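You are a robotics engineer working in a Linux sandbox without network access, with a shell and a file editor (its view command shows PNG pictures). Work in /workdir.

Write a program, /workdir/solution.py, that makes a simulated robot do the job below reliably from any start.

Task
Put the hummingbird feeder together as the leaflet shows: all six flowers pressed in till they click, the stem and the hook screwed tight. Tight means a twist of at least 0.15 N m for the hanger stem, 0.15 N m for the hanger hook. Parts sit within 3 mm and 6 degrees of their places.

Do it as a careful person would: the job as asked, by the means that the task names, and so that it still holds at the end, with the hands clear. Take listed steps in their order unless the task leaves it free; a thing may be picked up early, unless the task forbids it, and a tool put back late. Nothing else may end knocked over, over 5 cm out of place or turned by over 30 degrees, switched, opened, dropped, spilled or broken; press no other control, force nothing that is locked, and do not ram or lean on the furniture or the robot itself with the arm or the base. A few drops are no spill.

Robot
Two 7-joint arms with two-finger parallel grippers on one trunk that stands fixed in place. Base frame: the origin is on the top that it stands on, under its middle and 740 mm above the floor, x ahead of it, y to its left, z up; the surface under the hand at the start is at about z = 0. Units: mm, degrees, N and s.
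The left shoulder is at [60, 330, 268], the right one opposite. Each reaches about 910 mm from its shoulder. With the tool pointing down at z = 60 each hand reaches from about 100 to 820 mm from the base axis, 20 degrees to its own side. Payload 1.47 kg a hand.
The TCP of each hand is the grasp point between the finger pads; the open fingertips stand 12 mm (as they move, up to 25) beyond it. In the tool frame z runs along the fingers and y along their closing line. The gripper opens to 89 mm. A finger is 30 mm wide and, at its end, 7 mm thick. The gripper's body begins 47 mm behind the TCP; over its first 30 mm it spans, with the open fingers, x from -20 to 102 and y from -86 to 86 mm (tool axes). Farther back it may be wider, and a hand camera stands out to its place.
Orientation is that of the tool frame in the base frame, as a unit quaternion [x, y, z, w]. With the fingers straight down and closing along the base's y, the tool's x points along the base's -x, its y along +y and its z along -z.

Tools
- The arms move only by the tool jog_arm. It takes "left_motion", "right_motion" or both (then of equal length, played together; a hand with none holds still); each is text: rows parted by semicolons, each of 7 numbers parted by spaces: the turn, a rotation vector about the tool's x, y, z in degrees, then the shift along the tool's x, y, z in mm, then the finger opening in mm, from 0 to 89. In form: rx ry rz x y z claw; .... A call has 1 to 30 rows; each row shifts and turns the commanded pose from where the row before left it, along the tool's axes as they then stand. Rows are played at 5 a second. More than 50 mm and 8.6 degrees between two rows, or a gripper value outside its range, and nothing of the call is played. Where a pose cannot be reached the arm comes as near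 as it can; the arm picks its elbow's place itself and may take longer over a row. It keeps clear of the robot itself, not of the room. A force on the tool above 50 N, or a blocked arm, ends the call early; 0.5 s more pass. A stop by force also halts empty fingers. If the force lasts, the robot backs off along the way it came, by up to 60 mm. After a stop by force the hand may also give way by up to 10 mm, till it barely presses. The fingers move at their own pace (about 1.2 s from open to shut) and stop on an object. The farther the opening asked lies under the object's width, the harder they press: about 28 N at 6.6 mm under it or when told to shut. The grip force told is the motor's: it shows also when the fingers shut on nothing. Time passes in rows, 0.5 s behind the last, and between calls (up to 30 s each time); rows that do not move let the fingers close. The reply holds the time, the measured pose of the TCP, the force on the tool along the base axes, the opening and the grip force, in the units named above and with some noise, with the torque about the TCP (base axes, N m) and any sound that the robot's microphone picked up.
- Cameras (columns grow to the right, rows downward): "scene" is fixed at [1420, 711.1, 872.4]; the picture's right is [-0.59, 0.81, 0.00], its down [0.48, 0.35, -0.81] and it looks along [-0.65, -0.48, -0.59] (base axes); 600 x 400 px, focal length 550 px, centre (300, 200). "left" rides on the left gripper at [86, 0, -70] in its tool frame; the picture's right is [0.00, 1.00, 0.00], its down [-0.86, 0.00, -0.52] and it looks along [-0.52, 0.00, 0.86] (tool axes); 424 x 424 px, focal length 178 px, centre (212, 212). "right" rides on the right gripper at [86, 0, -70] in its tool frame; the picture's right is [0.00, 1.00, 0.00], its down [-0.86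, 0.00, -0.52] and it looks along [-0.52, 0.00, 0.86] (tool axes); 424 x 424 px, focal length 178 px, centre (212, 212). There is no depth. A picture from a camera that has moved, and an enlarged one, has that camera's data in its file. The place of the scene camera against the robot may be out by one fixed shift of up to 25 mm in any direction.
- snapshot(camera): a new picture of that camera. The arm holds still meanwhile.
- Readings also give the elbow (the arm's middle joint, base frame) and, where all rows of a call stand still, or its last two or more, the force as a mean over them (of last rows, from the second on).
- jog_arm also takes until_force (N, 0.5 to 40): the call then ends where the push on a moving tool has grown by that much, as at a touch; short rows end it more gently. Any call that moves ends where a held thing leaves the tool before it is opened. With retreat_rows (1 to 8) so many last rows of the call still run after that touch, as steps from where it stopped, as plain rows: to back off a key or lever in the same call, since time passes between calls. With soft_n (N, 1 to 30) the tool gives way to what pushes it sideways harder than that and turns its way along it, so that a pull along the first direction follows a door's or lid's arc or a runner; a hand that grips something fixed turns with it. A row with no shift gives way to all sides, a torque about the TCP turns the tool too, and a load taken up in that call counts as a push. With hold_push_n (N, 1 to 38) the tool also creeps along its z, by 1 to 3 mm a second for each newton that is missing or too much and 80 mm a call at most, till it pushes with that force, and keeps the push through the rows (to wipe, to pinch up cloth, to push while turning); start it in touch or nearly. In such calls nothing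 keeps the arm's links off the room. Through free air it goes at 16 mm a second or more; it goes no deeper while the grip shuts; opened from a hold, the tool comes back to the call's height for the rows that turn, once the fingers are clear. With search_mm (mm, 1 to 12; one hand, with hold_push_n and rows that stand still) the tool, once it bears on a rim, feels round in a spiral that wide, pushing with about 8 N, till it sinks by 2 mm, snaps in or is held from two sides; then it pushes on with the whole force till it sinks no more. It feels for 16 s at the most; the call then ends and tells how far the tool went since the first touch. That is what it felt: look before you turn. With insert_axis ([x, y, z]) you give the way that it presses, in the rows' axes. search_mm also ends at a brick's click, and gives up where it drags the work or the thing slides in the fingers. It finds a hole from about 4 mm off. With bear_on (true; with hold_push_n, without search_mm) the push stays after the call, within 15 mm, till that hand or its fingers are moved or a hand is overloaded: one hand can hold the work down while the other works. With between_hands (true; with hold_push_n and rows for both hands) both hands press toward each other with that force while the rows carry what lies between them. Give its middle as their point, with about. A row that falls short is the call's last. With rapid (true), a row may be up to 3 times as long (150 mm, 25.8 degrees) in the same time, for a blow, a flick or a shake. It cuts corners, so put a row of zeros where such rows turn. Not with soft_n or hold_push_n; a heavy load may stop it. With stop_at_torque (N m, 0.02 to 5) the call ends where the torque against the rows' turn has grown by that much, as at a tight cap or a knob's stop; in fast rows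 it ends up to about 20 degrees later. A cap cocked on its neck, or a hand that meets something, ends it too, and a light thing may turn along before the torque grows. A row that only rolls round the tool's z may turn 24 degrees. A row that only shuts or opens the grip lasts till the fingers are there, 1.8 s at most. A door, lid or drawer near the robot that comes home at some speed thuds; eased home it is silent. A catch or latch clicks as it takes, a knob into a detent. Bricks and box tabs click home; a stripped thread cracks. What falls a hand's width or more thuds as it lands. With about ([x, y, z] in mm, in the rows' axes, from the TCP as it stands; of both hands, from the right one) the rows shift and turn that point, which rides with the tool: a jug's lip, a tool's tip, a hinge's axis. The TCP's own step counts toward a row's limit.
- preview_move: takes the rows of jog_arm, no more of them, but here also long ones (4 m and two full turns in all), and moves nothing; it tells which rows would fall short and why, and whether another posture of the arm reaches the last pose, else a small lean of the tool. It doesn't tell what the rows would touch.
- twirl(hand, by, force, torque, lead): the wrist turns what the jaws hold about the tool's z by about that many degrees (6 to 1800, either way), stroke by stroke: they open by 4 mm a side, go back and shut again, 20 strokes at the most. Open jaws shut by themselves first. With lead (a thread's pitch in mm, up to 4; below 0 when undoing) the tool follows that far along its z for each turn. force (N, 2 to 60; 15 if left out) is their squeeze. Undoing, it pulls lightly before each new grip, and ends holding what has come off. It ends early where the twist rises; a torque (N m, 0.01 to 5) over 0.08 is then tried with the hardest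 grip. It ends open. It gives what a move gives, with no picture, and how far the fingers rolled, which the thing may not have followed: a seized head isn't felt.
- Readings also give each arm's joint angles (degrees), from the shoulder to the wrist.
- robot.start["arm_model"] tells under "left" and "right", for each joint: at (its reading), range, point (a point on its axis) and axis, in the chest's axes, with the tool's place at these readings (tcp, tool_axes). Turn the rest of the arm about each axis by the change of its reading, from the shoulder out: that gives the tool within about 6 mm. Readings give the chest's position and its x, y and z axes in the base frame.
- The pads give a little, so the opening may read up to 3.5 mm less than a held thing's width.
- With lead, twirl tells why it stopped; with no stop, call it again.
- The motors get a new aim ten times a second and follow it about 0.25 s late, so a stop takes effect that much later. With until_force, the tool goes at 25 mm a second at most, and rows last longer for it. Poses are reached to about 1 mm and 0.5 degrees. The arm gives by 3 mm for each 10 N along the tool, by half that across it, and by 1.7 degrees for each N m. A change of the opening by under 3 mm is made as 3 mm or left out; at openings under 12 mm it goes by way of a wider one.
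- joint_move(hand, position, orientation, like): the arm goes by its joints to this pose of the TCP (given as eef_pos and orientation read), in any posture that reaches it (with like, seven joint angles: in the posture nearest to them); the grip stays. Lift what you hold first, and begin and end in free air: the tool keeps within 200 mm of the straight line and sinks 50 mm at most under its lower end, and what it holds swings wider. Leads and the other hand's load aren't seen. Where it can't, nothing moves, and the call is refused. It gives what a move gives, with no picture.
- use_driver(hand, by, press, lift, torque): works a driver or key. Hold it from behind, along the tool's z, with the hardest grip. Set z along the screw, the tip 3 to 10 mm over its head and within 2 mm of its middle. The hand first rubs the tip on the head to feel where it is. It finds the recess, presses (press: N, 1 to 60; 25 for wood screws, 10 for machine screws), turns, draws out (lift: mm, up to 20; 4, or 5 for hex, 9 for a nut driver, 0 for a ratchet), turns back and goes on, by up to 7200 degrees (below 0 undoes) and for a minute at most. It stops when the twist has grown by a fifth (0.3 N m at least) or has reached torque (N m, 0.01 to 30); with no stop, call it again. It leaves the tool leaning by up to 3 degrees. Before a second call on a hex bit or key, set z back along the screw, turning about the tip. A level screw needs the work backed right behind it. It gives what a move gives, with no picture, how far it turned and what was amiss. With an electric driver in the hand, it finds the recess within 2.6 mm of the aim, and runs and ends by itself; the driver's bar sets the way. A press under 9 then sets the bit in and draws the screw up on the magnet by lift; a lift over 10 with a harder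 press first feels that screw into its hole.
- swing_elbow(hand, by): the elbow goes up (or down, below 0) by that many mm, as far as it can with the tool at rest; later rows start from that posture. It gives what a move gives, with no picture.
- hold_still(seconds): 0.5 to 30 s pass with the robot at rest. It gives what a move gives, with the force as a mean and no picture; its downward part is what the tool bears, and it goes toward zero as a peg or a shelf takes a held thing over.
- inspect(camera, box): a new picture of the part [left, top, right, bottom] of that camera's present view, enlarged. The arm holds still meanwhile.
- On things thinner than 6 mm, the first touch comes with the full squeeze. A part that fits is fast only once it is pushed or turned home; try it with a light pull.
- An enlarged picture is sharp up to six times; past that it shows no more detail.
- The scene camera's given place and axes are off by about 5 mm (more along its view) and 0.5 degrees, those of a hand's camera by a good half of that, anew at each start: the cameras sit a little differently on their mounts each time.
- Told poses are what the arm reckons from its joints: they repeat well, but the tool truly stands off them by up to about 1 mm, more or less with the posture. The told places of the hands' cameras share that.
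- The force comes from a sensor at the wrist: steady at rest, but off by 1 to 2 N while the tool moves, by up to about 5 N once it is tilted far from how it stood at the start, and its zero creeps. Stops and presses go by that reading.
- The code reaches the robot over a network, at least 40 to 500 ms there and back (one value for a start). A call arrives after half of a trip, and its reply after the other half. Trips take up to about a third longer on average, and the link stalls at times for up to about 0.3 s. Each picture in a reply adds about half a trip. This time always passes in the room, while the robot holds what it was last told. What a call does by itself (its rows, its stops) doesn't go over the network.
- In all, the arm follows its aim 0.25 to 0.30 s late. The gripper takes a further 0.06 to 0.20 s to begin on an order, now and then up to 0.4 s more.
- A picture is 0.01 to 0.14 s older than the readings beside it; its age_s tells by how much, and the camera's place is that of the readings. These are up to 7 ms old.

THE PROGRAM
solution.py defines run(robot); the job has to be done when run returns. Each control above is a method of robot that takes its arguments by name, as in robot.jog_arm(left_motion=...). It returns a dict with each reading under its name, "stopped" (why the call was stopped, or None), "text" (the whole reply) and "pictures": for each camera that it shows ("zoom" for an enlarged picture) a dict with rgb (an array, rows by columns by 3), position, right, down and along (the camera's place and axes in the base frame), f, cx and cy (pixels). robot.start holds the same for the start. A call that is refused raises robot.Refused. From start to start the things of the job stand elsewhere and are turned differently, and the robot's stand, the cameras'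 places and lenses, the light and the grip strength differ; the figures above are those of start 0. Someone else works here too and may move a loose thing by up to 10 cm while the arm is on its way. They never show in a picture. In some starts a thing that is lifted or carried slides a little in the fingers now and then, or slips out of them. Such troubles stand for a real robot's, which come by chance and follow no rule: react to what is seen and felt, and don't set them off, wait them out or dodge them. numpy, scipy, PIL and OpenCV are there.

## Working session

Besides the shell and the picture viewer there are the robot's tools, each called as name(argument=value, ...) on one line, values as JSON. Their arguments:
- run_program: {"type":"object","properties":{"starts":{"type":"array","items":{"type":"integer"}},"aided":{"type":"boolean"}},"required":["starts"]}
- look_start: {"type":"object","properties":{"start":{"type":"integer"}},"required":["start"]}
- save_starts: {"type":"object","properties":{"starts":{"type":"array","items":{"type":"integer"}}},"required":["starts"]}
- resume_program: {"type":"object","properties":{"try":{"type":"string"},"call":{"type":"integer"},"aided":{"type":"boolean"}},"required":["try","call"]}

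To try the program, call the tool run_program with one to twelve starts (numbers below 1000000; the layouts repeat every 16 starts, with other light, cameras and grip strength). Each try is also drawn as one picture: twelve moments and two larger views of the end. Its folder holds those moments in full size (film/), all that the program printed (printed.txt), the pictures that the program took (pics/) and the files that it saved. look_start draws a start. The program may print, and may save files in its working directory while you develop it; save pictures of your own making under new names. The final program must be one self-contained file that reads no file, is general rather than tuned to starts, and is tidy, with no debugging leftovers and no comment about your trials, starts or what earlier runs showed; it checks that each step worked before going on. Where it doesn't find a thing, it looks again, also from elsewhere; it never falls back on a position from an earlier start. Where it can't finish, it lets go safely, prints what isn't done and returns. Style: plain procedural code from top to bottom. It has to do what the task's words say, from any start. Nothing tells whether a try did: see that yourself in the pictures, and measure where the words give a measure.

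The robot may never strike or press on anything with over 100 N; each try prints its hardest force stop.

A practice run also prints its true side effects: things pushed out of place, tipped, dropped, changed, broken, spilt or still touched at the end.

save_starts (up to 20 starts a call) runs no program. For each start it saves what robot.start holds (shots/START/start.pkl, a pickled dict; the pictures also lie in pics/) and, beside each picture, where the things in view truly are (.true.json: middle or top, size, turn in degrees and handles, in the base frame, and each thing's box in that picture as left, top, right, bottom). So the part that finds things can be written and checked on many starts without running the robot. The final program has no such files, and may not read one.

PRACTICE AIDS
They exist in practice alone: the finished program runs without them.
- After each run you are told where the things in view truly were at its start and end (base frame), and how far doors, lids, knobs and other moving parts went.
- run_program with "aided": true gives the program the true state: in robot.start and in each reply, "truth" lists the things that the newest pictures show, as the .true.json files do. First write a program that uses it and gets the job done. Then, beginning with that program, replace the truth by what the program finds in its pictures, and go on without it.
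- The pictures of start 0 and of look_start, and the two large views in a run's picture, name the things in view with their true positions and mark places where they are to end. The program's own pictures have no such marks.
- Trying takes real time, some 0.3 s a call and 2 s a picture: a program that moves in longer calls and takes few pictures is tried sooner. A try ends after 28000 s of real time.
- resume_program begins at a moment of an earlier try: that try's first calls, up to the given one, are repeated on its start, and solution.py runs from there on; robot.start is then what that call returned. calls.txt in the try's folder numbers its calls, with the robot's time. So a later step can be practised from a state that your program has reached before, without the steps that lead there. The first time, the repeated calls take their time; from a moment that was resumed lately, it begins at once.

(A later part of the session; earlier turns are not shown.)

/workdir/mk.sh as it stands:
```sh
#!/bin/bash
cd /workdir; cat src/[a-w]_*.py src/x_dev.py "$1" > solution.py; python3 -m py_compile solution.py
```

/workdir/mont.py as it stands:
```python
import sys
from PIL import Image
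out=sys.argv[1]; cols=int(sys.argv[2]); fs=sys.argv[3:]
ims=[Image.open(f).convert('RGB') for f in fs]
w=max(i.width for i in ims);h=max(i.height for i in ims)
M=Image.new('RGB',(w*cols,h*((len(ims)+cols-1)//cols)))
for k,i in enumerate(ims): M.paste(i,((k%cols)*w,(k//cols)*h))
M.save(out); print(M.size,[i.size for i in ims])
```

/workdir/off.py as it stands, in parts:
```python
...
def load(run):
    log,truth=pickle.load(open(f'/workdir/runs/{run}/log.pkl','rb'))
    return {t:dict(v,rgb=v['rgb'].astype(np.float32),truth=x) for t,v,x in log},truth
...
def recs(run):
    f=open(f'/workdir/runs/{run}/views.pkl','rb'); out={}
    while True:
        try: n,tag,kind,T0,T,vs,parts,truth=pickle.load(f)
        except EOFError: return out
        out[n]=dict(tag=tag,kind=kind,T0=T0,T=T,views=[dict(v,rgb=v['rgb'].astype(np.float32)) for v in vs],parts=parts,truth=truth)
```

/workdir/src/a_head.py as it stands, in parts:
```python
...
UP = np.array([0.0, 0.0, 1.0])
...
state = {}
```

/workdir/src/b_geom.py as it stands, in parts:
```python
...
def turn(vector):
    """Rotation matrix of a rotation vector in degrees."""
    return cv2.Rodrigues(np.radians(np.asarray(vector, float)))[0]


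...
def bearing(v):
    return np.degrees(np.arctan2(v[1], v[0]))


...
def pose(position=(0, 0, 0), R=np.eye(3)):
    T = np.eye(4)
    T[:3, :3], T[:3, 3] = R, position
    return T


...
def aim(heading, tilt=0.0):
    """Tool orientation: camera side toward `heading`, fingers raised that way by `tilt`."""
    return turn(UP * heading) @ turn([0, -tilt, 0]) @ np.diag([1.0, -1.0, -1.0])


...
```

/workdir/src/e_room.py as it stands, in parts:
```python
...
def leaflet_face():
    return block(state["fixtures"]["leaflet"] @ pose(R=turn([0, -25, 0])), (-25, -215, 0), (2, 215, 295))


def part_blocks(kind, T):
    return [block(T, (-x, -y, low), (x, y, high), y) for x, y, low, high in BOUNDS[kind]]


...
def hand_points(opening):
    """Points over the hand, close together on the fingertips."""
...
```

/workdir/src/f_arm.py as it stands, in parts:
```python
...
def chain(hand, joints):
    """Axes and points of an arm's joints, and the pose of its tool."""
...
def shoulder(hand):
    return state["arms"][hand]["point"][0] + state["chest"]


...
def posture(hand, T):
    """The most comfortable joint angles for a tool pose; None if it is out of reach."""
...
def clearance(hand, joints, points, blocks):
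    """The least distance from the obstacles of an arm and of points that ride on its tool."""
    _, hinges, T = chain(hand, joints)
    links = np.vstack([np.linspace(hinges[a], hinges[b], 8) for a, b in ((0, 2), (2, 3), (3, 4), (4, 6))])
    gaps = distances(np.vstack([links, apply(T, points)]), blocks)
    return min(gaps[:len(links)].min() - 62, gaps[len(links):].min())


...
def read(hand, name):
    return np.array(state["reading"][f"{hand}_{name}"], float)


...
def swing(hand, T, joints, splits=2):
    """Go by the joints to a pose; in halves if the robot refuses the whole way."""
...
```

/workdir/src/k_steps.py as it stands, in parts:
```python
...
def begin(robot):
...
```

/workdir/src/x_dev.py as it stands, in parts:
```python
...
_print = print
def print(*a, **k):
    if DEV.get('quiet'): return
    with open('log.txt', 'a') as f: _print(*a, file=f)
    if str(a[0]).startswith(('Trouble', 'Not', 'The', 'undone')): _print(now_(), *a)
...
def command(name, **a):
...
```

```bash
cd /workdir; cat > t13.py <<'E'
exec(open('/workdir/off.py').read())
calls,st,pics=pickle.load(open('runs/021_start5/state_set_flowers.pkl','rb')); state.update(st)
print({k:(T[:2,3],bearing(T[:3,0])) for k,T in state['fixtures'].items()})
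R=recs('021_start5'); state['parts']=R[32]['parts']
for t in R[32]['truth']: print(t)
T=pose([532.7,-122.4,80.7],aim(-45,64)); j=posture('left',T); print(j); ax,pts,_=chain('left',j); print(pts)
print('tool',R[32]['views'][0]['tool'])
for name,b in [('leaflet',[leaflet_face()])]+[(p['kind'],part_blocks(p['kind'],p['pose'])) for p in state['parts']]:
    print(name, round(clearance('left',j,hand_points(30),b),1))
for s in (0,2,3,5,6,8,9,12):
    st=pickle.load(open(f'runs/021_start{s}/state_put_cover_on.pkl','rb'))[1]
    print(s,{k:(T[:2,3],round(bearing(T[:3,0]))) for k,T in st['fixtures'].items()})
E
python3 t13.py; grep -v "twist by" runs/021_start9/log.txt | sed -n '/press_flowers/,/screw_stem/p' | cut -c1-150; for s in 0 3; do grep -E "Tz -?0?\.?[0-9]+ Fz|tighten" runs/021_start$s/log.txt | awk '{if($1=="Tz") printf "%s/%s ", $2,$4; else print $3,$4}'; done
```

```text
{'board': (array([472., 202.]), np.float64(-2.0)), 'leaflet': (array([290., -30.]), np.float64(4.0))}
{'name': 'feeder dish', 'centre': [489.0, -117.0, 30.0], 'size': [150.0, 148.0, 60.0], 'yaw': -78.0, 'tilt': 0, 'foot_top_z': [0.0, 60.0]}
{'name': 'feeder cover', 'centre': [488.0, -117.0, 41.0], 'size': [208.0, 207.0, 27.0], 'yaw': -75.0, 'tilt': 0, 'foot_top_z': [27.0, 54.0]}
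{'name': 'ant moat', 'centre': [407.0, 265.0, 25.0], 'size': [56.0, 56.0, 30.0], 'yaw': 10.0, 'tilt': 0, 'foot_top_z': [10.0, 40.0]}
{'name': 'feeder flower', 'centre': [506.0, -97.0, 79.0], 'size': [29.0, 28.0, 23.0], 'yaw': 99.0, 'tilt': 1, 'foot_top_z': [67.0, 91.0]}
{'name': 'feeder flower', 'centre': [598.0, 336.0, 22.0], 'size': [29.0, 28.0, 23.0], 'yaw': -24.0, 'tilt': 0, 'foot_top_z': [10.0, 33.0]}
{'name': 'feeder flower', 'centre': [347.0, 339.0, 22.0], 'size': [29.0, 28.0, 23.0], 'yaw': 25.0, 'tilt': 0, 'foot_top_z': [10.0, 33.0]}
{'name': 'feeder flower', 'centre': [312.0, 129.0, 22.0], 'size': [29.0, 28.0, 23.0], 'yaw': -69.0, 'tilt': 0, 'foot_top_z': [10.0, 33.0]}
{'name': 'feeder flower', 'centre': [502.0, -169.0, 44.0], 'size': [29.0, 28.0, 23.0], 'yaw': 28.0, 'tilt': 0, 'foot_top_z': [32.0, 55.0]}
{'name': 'feeder flower', 'centre': [449.0, 136.0, 22.0], 'size': [29.0, 28.0, 23.0], 'yaw': 141.0, 'tilt': 180, 'foot_top_z': [10.0, 33.0]}
{'name': 'hanger stem', 'centre': [398.0, 120.0, 65.0], 'size': [26.0, 25.0, 110.0], 'yaw': 88.0, 'tilt': 0, 'foot_top_z': [10.0, 121.0]}
{'name': 'hanger hook', 'centre': [344.0, 234.0, 18.0], 'size': [31.0, 22.0, 54.0], 'yaw': 66.0, 'tilt': 101, 'foot_top_z': [0.0, 36.0]}
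{'name': 'feeder leaflet', 'centre': [197.0, -36.0, 133.0], 'size': [420.0, 193.0, 265.0], 'yaw': 95.0, 'tilt': 0, 'foot_top_z': [0.0, 265.0]}
{'name': 'white peg board', 'centre': [471.0, 203.0, 12.0], 'size': [280.0, 330.0, 24.0], 'yaw': 88.0, 'tilt': 0, 'foot_top_z': [0.0, 24.0]}
{'name': 'white cutting board', 'centre': [477.0, -396.0, 5.0], 'size': [280.0, 330.0, 10.0], 'yaw': 85.0, 'tilt': 0, 'foot_top_z': [0.0, 10.0]}
[ 42.   45.3   1.  121.5  -2.2 -50.8  -0.3]
[[ 60.  330.  267.9]
 [ 60.  330.  267.9]
 [214.9 190.5 473.9]
 [241.6 165.1 436.6]
 [351.9  58.  120.8]
 [351.9  58.  120.8]
 [437.3 -27.  146.4]]
tool [[  0.4  -0.7   0.6 494. ]
 [ -0.4  -0.7  -0.6 -85.5]
 [  0.9   0.   -0.5 111.2]
 [  0.    0.    0.    1. ]]
leaflet 48.5
dish 13.6
cover 16.3
flower 36.7
flower 303.8
stem 10.8
flower 217.1
hook 121.8
moat 140.9
flower 88.6
flower 12.0
0 {'board': (array([516., 304.]), 1), 'leaflet': (array([298.,  -6.]), -9)}
2 {'board': (array([524., 304.]), -1), 'leaflet': (array([296.,  -2.]), -10)}
3 {'board': (array([570., 202.]), 0), 'leaflet': (array([ 340., -150.]), 0)}
5 {'board': (array([472., 202.]), -2), 'leaflet': (array([290., -30.]), 4)}
6 {'board': (array([570., 156.]), 0), 'leaflet': (array([334., -78.]), 1)}
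8 {'board': (array([532., 250.]), 6), 'leaflet': (array([300.,  52.]), -4)}
9 {'board': (array([568., 106.]), 0), 'leaflet': (array([ 348., -142.]), 2)}
12 {'board': (array([562., 160.]), -2), 'leaflet': (array([ 358., -174.]), -2)}
== [c245 t418] press_flowers
   [c249 t426] locate right d050 cover [587.5, -142.8, 27.7] tilt 0.0 agree 0.97 moved [0. 0. 0.] TRUE d=[-1.5  0.2 -3.5] tilt 0 
   [c249 t426] open_holes open 0 filled 6 
     stop [c253 t436] stopped in row 11 (rig force [ 643.4 -142.1   78.4] F [-0.6, 0.1, 1.0] Tz -0.03
      [c253 t436] ['heard: snap']
     stop [c256 t441] stopped in row 10 (rig force [615.2 -95.3  78.3] F [-0.9, -0.3, 1.5] Tz -0.03
      [c256 t441] ['heard: snap']
     stop [c259 t447] stopped in row 10 (rig force [560.2 -96.5  78.5] F [-0.7, 0.0, 1.2] Tz -0.03
      [c259 t447] ['heard: snap']
     stop [c262 t452] stopped in row 10 (rig force [ 533.4 -143.    78.3] F [-1.0, 0.1, 1.7] Tz -0.02
      [c262 t452] ['heard: snap']
     stop [c265 t458] stopped in row 10 (rig force [ 562.  -189.4   78.5] F [-0.3, 0.4, 1.1] Tz -0.03
     stop [c266 t460] stopped in row 8 (righ force [ 564.3 -188.8   78.5] F [-1.4, 0.0, 2.1] Tz -0.01
     stop [c267 t463] stopped in row 10 (rig force [ 568.6 -187.3   78.5] F [-1.4, -0.3, 2.9] Tz -0.01
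     stop [c270 t468] stopped in row 11 (rig force [ 616.  -189.2   78.4] F [-0.6, 0.5, 1.3] Tz -0.02
      [c270 t468] ['heard: snap']
== [c271 t469] screw_stem_on
0.09/16.2 0.17/15.1 0.09/14.2 0.08/13.1 0.06/11.1 0.04/11.5 0.14/10.5 0.08/10.3 tighten False
0.15/15.5 0.04/13.8 0.07/13.2 0.04/12.7 0.07/10.3 0.13/10.9 0.13/10.0 0.21/9.8 0.12/9.6 0.09/8.6 0.07/8.0 tighten False
0.04/17.1 0.14/15.8 0.1/13.1 0.07/12.2 0.03/11.6 0.07/10.0 0.09/10.5 0.17/10.3 0.11/9.9 0.14/9.4 0.12/9.3 0.08/8.0 tighten False
-0.03/14.1 0.1/14.3 0.13/12.7 0.19/12.8 0.11/11.4 0.1/10.7 0.07/8.7 0.1/9.8 0.14/9.7 0.12/8.3 0.11/8.9 0.16/9.7 0.08/14.8 0.07/14.1 0.06/12.3 tighten False
0.13/16.5 0.18/14.4 0.07/14.0 0.07/12.3 0.05/11.3 0.09/11.8 0.14/10.3 0.19/10.4 0.13/9.1 0.1/8.9 0.1/10.0 0.06/8.8 0.03/14.2 tighten False
0.08/14.8 0.07/13.4 0.07/12.2 0.02/11.0 0.1/11.4 0.1/9.8 0.14/9.8 0.19/10.1 0.09/9.3 0.11/9.7 0.09/9.0 0.06/8.1 0.03/14.6 tighten False
0.1/17.1 0.13/16.0 0.09/13.6 0.07/13.0 0.06/11.8 0.05/10.3 0.13/10.8 0.1/10.4 0.11/9.8 0.12/9.9 0.1/9.9 0.06/8.7 tighten False
0.08/16.5 0.12/15.8 0.08/13.8 0.05/14.0 -0.01/11.9 0.07/11.4 0.15/10.0 0.13/9.3 0.14/9.6 0.1/8.8 0.08/8.6 0.04/8.0 0.09/14.1 0.12/14.4 0.14/13.2 0.09/13.5 0.06/11.8 0.02/10.3 0.09/9.8 0.14/10.5 0.17/10.0 tighten True
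0.1/16.0 0.11/15.4 0.14/15.5 0.16/15.6 0.18/15.3 0.19/15.3 0.22/15.2 tighten True
0.15/15.5 0.21/14.0 0.1/14.3 0.1/11.8 0.06/11.6 0.11/11.3 0.14/9.7 0.18/9.9 0.23/9.9 tighten True
0.09/16.6 0.12/16.6 0.13/16.5 0.14/16.4 0.16/15.9 0.18/15.5 0.22/15.2 0.25/15.1 0.26/15.3 tighten True
```

View /workdir/runs/021_start5/film.png

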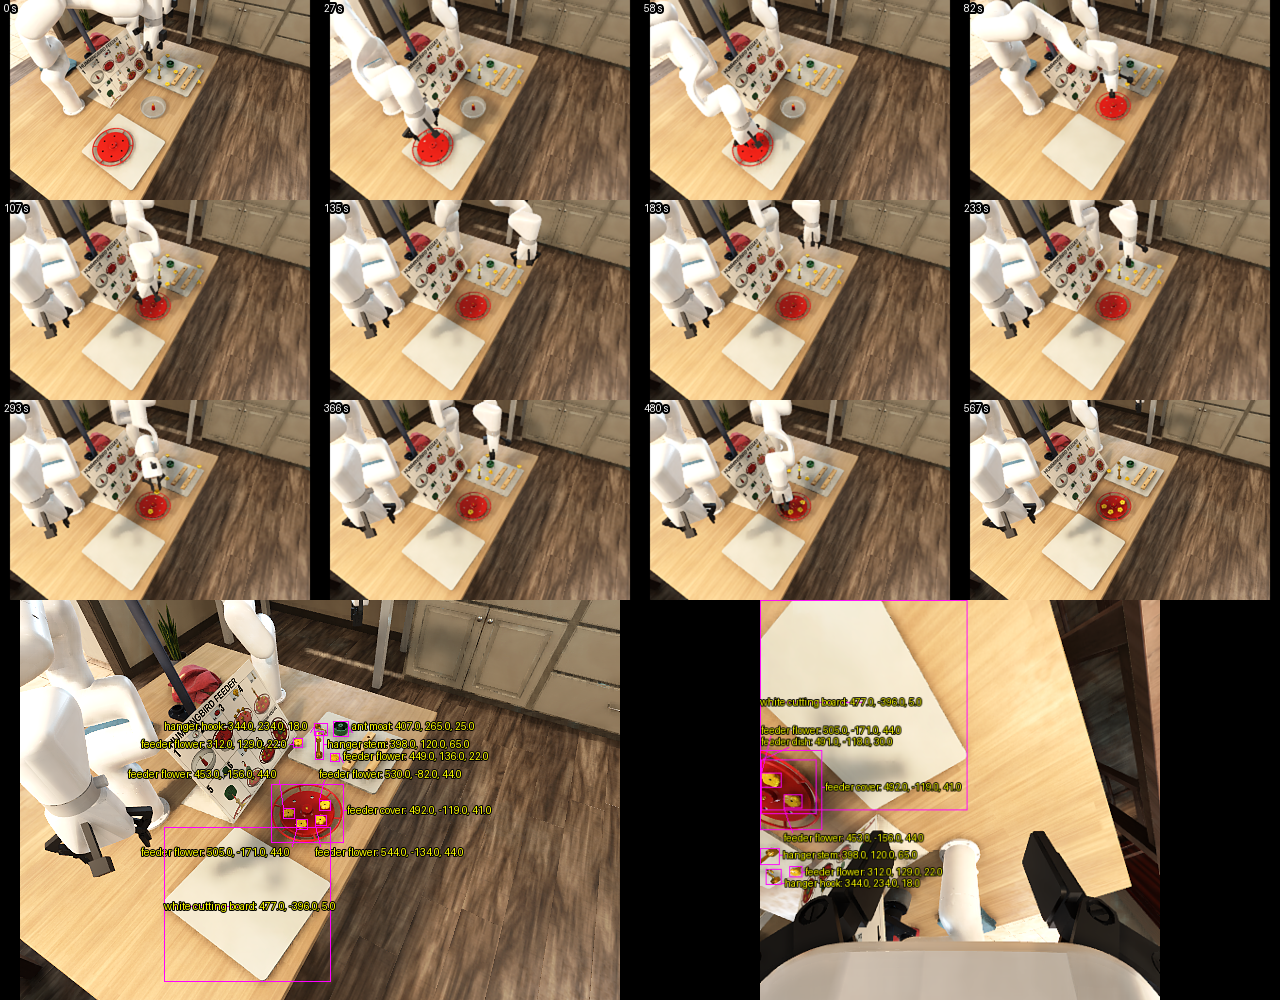

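```bash
cd /workdir
python3 mont.py v/a.png 2 runs/021_start5/d013*.jpg runs/021_start5/d025*.jpg runs/021_start5/d021*.jpg runs/021_start9/d052*.jpg; grep -n snap runs/021_start*/log.txt | head -40 | awk -F: '{print $1,$3}' | tr -s ' ' | tr '\n' ';'
```

```text
(1696, 848) [(848, 424), (848, 424), (424, 424), (424, 424)]
runs/021_start0/log.txt [c293 t467] ['heard;runs/021_start0/log.txt [c296 t472] ['heard;runs/021_start0/log.txt [c299 t478] ['heard;runs/021_start0/log.txt [c302 t483] ['heard;runs/021_start0/log.txt [c305 t488] ['heard;runs/021_start0/log.txt [c308 t494] ['heard;runs/021_start3/log.txt [c273 t410] ['heard;runs/021_start3/log.txt [c276 t414] ['heard;runs/021_start3/log.txt [c279 t420] ['heard;runs/021_start3/log.txt [c282 t424] ['heard;runs/021_start3/log.txt [c285 t429] ['heard;runs/021_start3/log.txt [c288 t434] ['heard;runs/021_start8/log.txt [c258 t386] ['heard;runs/021_start8/log.txt [c261 t390] ['heard;runs/021_start8/log.txt [c264 t395] ['heard;runs/021_start8/log.txt [c267 t400] ['heard;runs/021_start8/log.txt [c270 t405] ['heard;runs/021_start8/log.txt [c273 t410] ['heard;runs/021_start9/log.txt [c164 t285] ['heard;runs/021_start9/log.txt [c253 t436] ['heard;runs/021_start9/log.txt [c256 t441] ['heard;runs/021_start9/log.txt [c259 t447] ['heard;runs/021_start9/log.txt [c262 t452] ['heard;runs/021_start9/log.txt [c270 t468] ['heard;
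```

View /workdir/v/a.png

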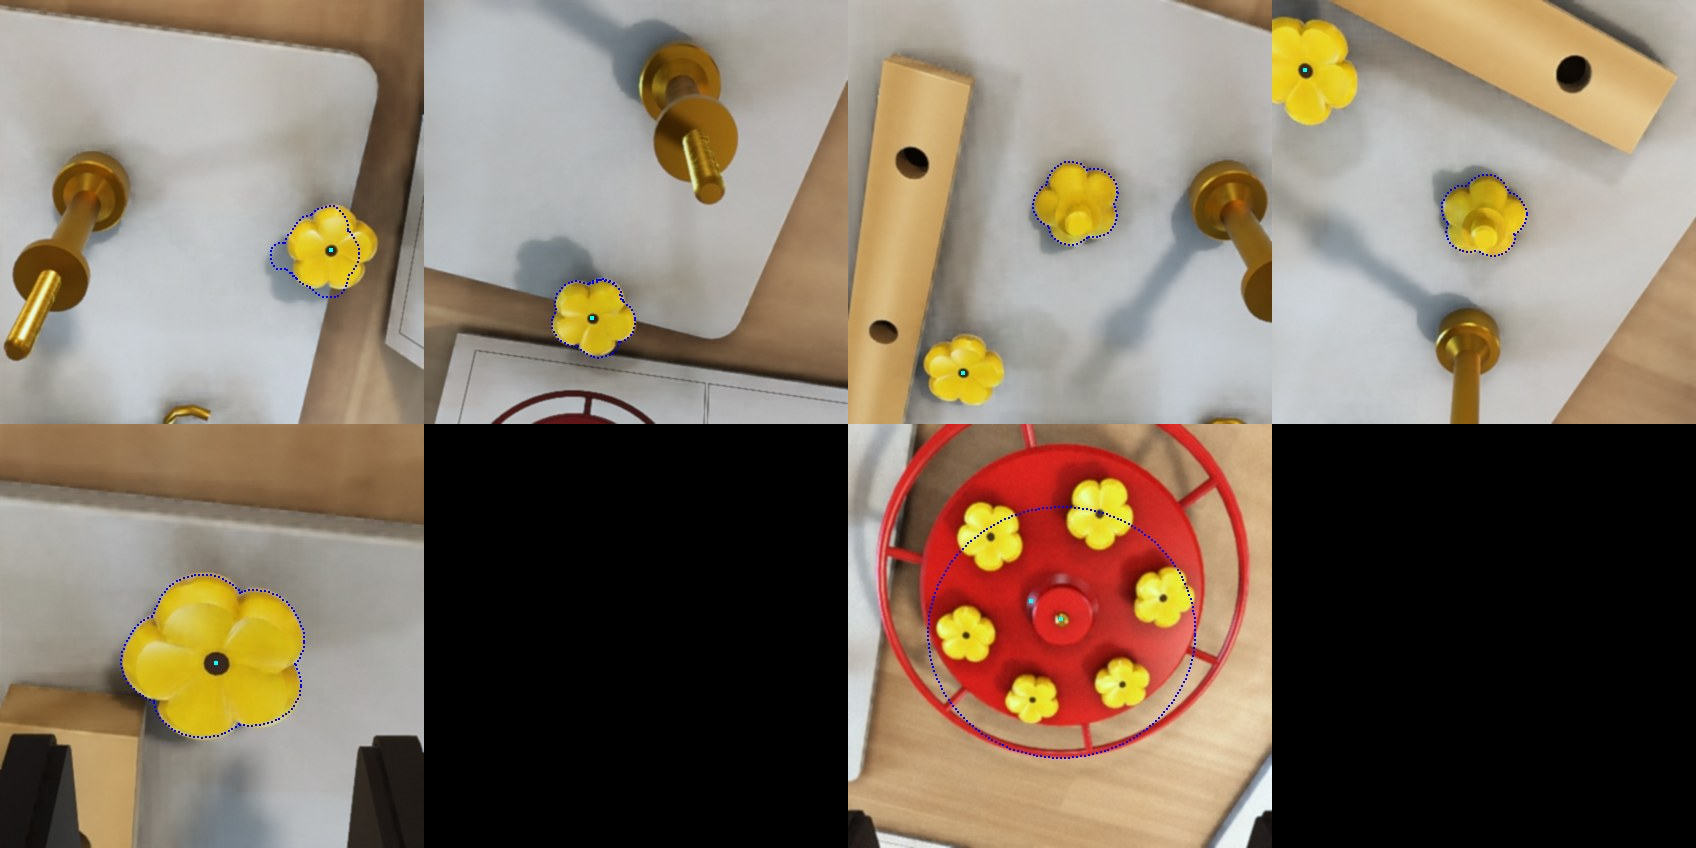

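```bash
cd /workdir; cat > e.py <<'E'
def run(robot):
    begin(robot)
    def leaf(tag):
        r = command('snapshot', camera='scene')
        t = [t for t in r['truth'] if 'leaflet' in t['name']]
        _print(tag, t and (t[0]['centre'][:2], t[0]['yaw']), 'j', read('right', 'joint angles')[:2], read('left', 'joint angles')[:2])
    leaf('start')
    for hand, azs in (('right', (20, 0, -10, -18, -26, -35, -50)), ('left', (-30, -10, 0, 10, 20, 35, 50))):
        for az in azs:
            T = pose(shoulder(hand) * [1, 1, 0] + turn(UP * az) @ [450, 0, 330], aim(az))
            swing(hand, T, posture(hand, T)); leaf('%s %d' % (hand, az))
    _print(state['arms']['right']['point'], state['arms']['right']['axis'])
E
./mk.sh e.py
```

```text
(no output)
```

run_program(starts=[5,8], aided=true)

```text
start 5: the program ran to its end; ended at 35 s after 29 calls; force stops 0; side effects: none; picture: runs/022_start5/film.png
truly, at the start (base frame, mm): feeder dish middle [489.0, -118.0, 30.0], turned -78.0 degrees; feeder cover middle [431.0, -423.0, 24.0], turned -120.0 degrees; ant moat middle [407.0, 265.0, 25.0], turned 10.0 degrees; feeder flower middle [647.0, 208.0, 9.0], turned -165.0 degrees; feeder flower middle [598.0, 336.0, 22.0], turned -24.0 degrees; feeder flower middle [347.0, 339.0, 22.0], turned 25.0 degrees; feeder flower middle [312.0, 129.0, 22.0], turned -69.0 degrees; feeder flower middle [477.0, 208.0, 22.0], turned 74.0 degrees; feeder flower middle [480.0, 80.0, 22.0], turned -122.0 degrees; hanger stem middle [398.0, 120.0, 65.0], turned 88.0 degrees; hanger hook middle [344.0, 234.0, 18.0], turned 66.0 degrees; white peg board middle [471.0, 203.0, 12.0], turned 88.0 degrees; feeder leaflet middle [173.0, -25.0, 133.0],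 turned 88.0 degrees
truly, at the end (base frame, mm): feeder dish middle [489.0, -118.0, 30.0], turned -78.0 degrees; feeder cover middle [431.0, -423.0, 24.0], turned -120.0 degrees; ant moat middle [407.0, 265.0, 25.0], turned 10.0 degrees; feeder flower middle [647.0, 208.0, 9.0], turned -165.0 degrees; feeder flower middle [598.0, 336.0, 22.0], turned -24.0 degrees; feeder flower middle [347.0, 339.0, 22.0], turned 25.0 degrees; feeder flower middle [312.0, 129.0, 22.0], turned -69.0 degrees; feeder flower middle [477.0, 208.0, 22.0], turned 74.0 degrees; feeder flower middle [480.0, 80.0, 22.0], turned -122.0 degrees; hanger stem middle [398.0, 120.0, 65.0], turned 88.0 degrees; hanger hook middle [344.0, 234.0, 18.0], turned 66.0 degrees; white cutting board middle [477.0, -396.0, 5.0], turned 85.0 degrees
start ([173.0, -25.0], 88.0) j [27.6  4.6] [ 47.2 -39.8]
right 20 ([173.0, -25.0], 88.0) j [17.3 -5.7] [ 47.2 -39.8]
right 0 ([173.0, -25.0], 88.0) j [ 7.5 -5.6] [ 47.2 -39.8]
right -10 ([177.0, -12.0], 88.0) j [-8.9 -5.6] [ 47.2 -39.8]
right -18 ([179.0, -8.0], 88.0) j [-12.4  -5.7] [ 47.2 -39.9]
right -26 ([183.0, -2.0], 89.0) j [-24.4  -5.8] [ 47.2 -39.9]
right -35 ([184.0, -1.0], 89.0) j [-28.4  -5.9] [ 47.2 -39.9]
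right -50 ([184.0, -1.0], 89.0) j [-48.4  -5.6] [ 47.2 -39.9]
left -30 ([184.0, -1.0], 89.0) j [-48.2  -5.6] [31.4 -5.7]
left -10 [] j [-48.2  -5.6] [10.  -5.6]
left 0 [] j [-48.2  -5.6] [ 5.2 -5.6]
left 10 [] j [-48.2  -5.6] [-10.1  -5.8]
left 20 [] j [-48.2  -5.6] [-14.6  -5.8]
left 35 [] j [-48.1  -5.6] [-32.9  -5.7]
left 50 [] j [-48.1  -5.6] [-47.5  -5.8]
[[  60.  -330.     0. ]
 [  60.  -330.     0. ]
 [  80.9 -319.1  292.1]
 [ 122.5 -287.3  287.9]
 [ 400.8  -76.1  322.9]
 [ 400.8  -76.1  322.9]
 [ 461.3  -30.   225.9]] [[ 0.   0.   1. ]
 [-0.5  0.9  0. ]
 [ 0.1  0.   1. ]
 [-0.6  0.8  0. ]
 [ 0.8  0.6 -0.1]
 [-0.6  0.8 -0. ]
 [ 0.  -0.  -1. ]]

start 8: the program ran to its end; ended at 24 s after 29 calls; force stops 0; side effects: none; picture: runs/022_start8/film.png
truly, at the start (base frame, mm): feeder dish middle [557.0, -72.0, 30.0], turned 28.0 degrees; feeder cover middle [576.0, -442.0, 24.0], turned 86.0 degrees; ant moat middle [620.0, 108.0, 22.0], turned 23.0 degrees; feeder flower middle [537.0, 274.0, 22.0], turned 100.0 degrees; feeder flower middle [398.0, 113.0, 22.0], turned 153.0 degrees; feeder flower middle [525.0, 403.0, 9.0], turned -65.0 degrees; feeder flower middle [443.0, 246.0, 22.0], turned 83.0 degrees; feeder flower middle [423.0, 182.0, 22.0], turned -11.0 degrees; feeder flower middle [687.0, 139.0, 22.0], turned -67.0 degrees; hanger stem middle [469.0, 158.0, 65.0], turned 96.0 degrees; hanger hook middle [387.0, 333.0, 18.0], turned -98.0 degrees; feeder leaflet middle [206.0, 57.0, 133.0], turned 86.0 degrees; white peg board middle [531.0, 249.0, 12.0], turned 96.0 degrees; white cutting board middle [544.0, -352.0, 5.0], turned 90.0 degrees
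truly, at the end (base frame, mm): feeder dish middle [557.0, -72.0, 30.0], turned 28.0 degrees; feeder cover middle [576.0, -442.0, 24.0], turned 86.0 degrees; ant moat middle [620.0, 108.0, 22.0], turned 23.0 degrees; feeder flower middle [537.0, 274.0, 22.0], turned 100.0 degrees; feeder flower middle [398.0, 113.0, 22.0], turned 153.0 degrees; feeder flower middle [525.0, 403.0, 9.0], turned -65.0 degrees; feeder flower middle [443.0, 246.0, 22.0], turned 83.0 degrees; feeder flower middle [423.0, 182.0, 22.0], turned -11.0 degrees; feeder flower middle [687.0, 139.0, 22.0], turned -67.0 degrees; hanger stem middle [469.0, 158.0, 65.0], turned 96.0 degrees; hanger hook middle [387.0, 333.0, 18.0], turned -98.0 degrees
start ([206.0, 57.0], 86.0) j [ 42.9 -13.6] [ 82.3 -50. ]
right 20 ([206.0, 57.0], 86.0) j [22.7 -5.7] [ 82.3 -50. ]
right 0 ([206.0, 57.0], 86.0) j [ 1.8 -5.4] [ 82.3 -50. ]
right -10 ([206.0, 57.0], 86.0) j [-2.8 -5.6] [ 82.3 -50. ]
right -18 ([206.0, 57.0], 86.0) j [-16.2  -5.9] [ 82.3 -50. ]
right -26 ([206.0, 57.0], 86.0) j [-19.8  -5.9] [ 82.3 -50. ]
right -35 ([206.0, 57.0], 86.0) j [-32.3  -5.8] [ 82.2 -50. ]
right -50 ([206.0, 57.0], 86.0) j [-47.7  -5.7] [ 82.2 -50. ]
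left -30 ([206.0, 57.0], 86.0) j [-47.7  -5.8] [34.  -5.7]
left -10 ([206.0, 57.0], 86.0) j [-47.7  -5.8] [10.7 -5.8]
left 0 [] j [-47.7  -5.8] [ 6.  -5.8]
left 10 [] j [-47.7  -5.8] [-7.  -5.8]
left 20 [] j [-47.7  -5.8] [-19.3  -5.8]
left 35 [] j [-47.7  -5.8] [-26.1  -5.9]
left 50 [] j [-47.7  -5.8] [-41.1  -5.9]
[[  60.  -330.     0. ]
 [  60.  -330.     0. ]
 [   9.7 -376.8  284.9]
 [  49.7 -345.1  297.1]
 [ 324.3 -126.3  296.5]
 [ 324.3 -126.3  296.5]
 [ 383.6  -78.6  199.5]] [[ 0.   0.   1. ]
 [-0.7  0.7  0. ]
 [-0.2 -0.2  1. ]
 [-0.6  0.8  0. ]
 [ 0.8  0.6 -0.2]
 [-0.6  0.8  0. ]
 [ 0.   0.  -1. ]]
```

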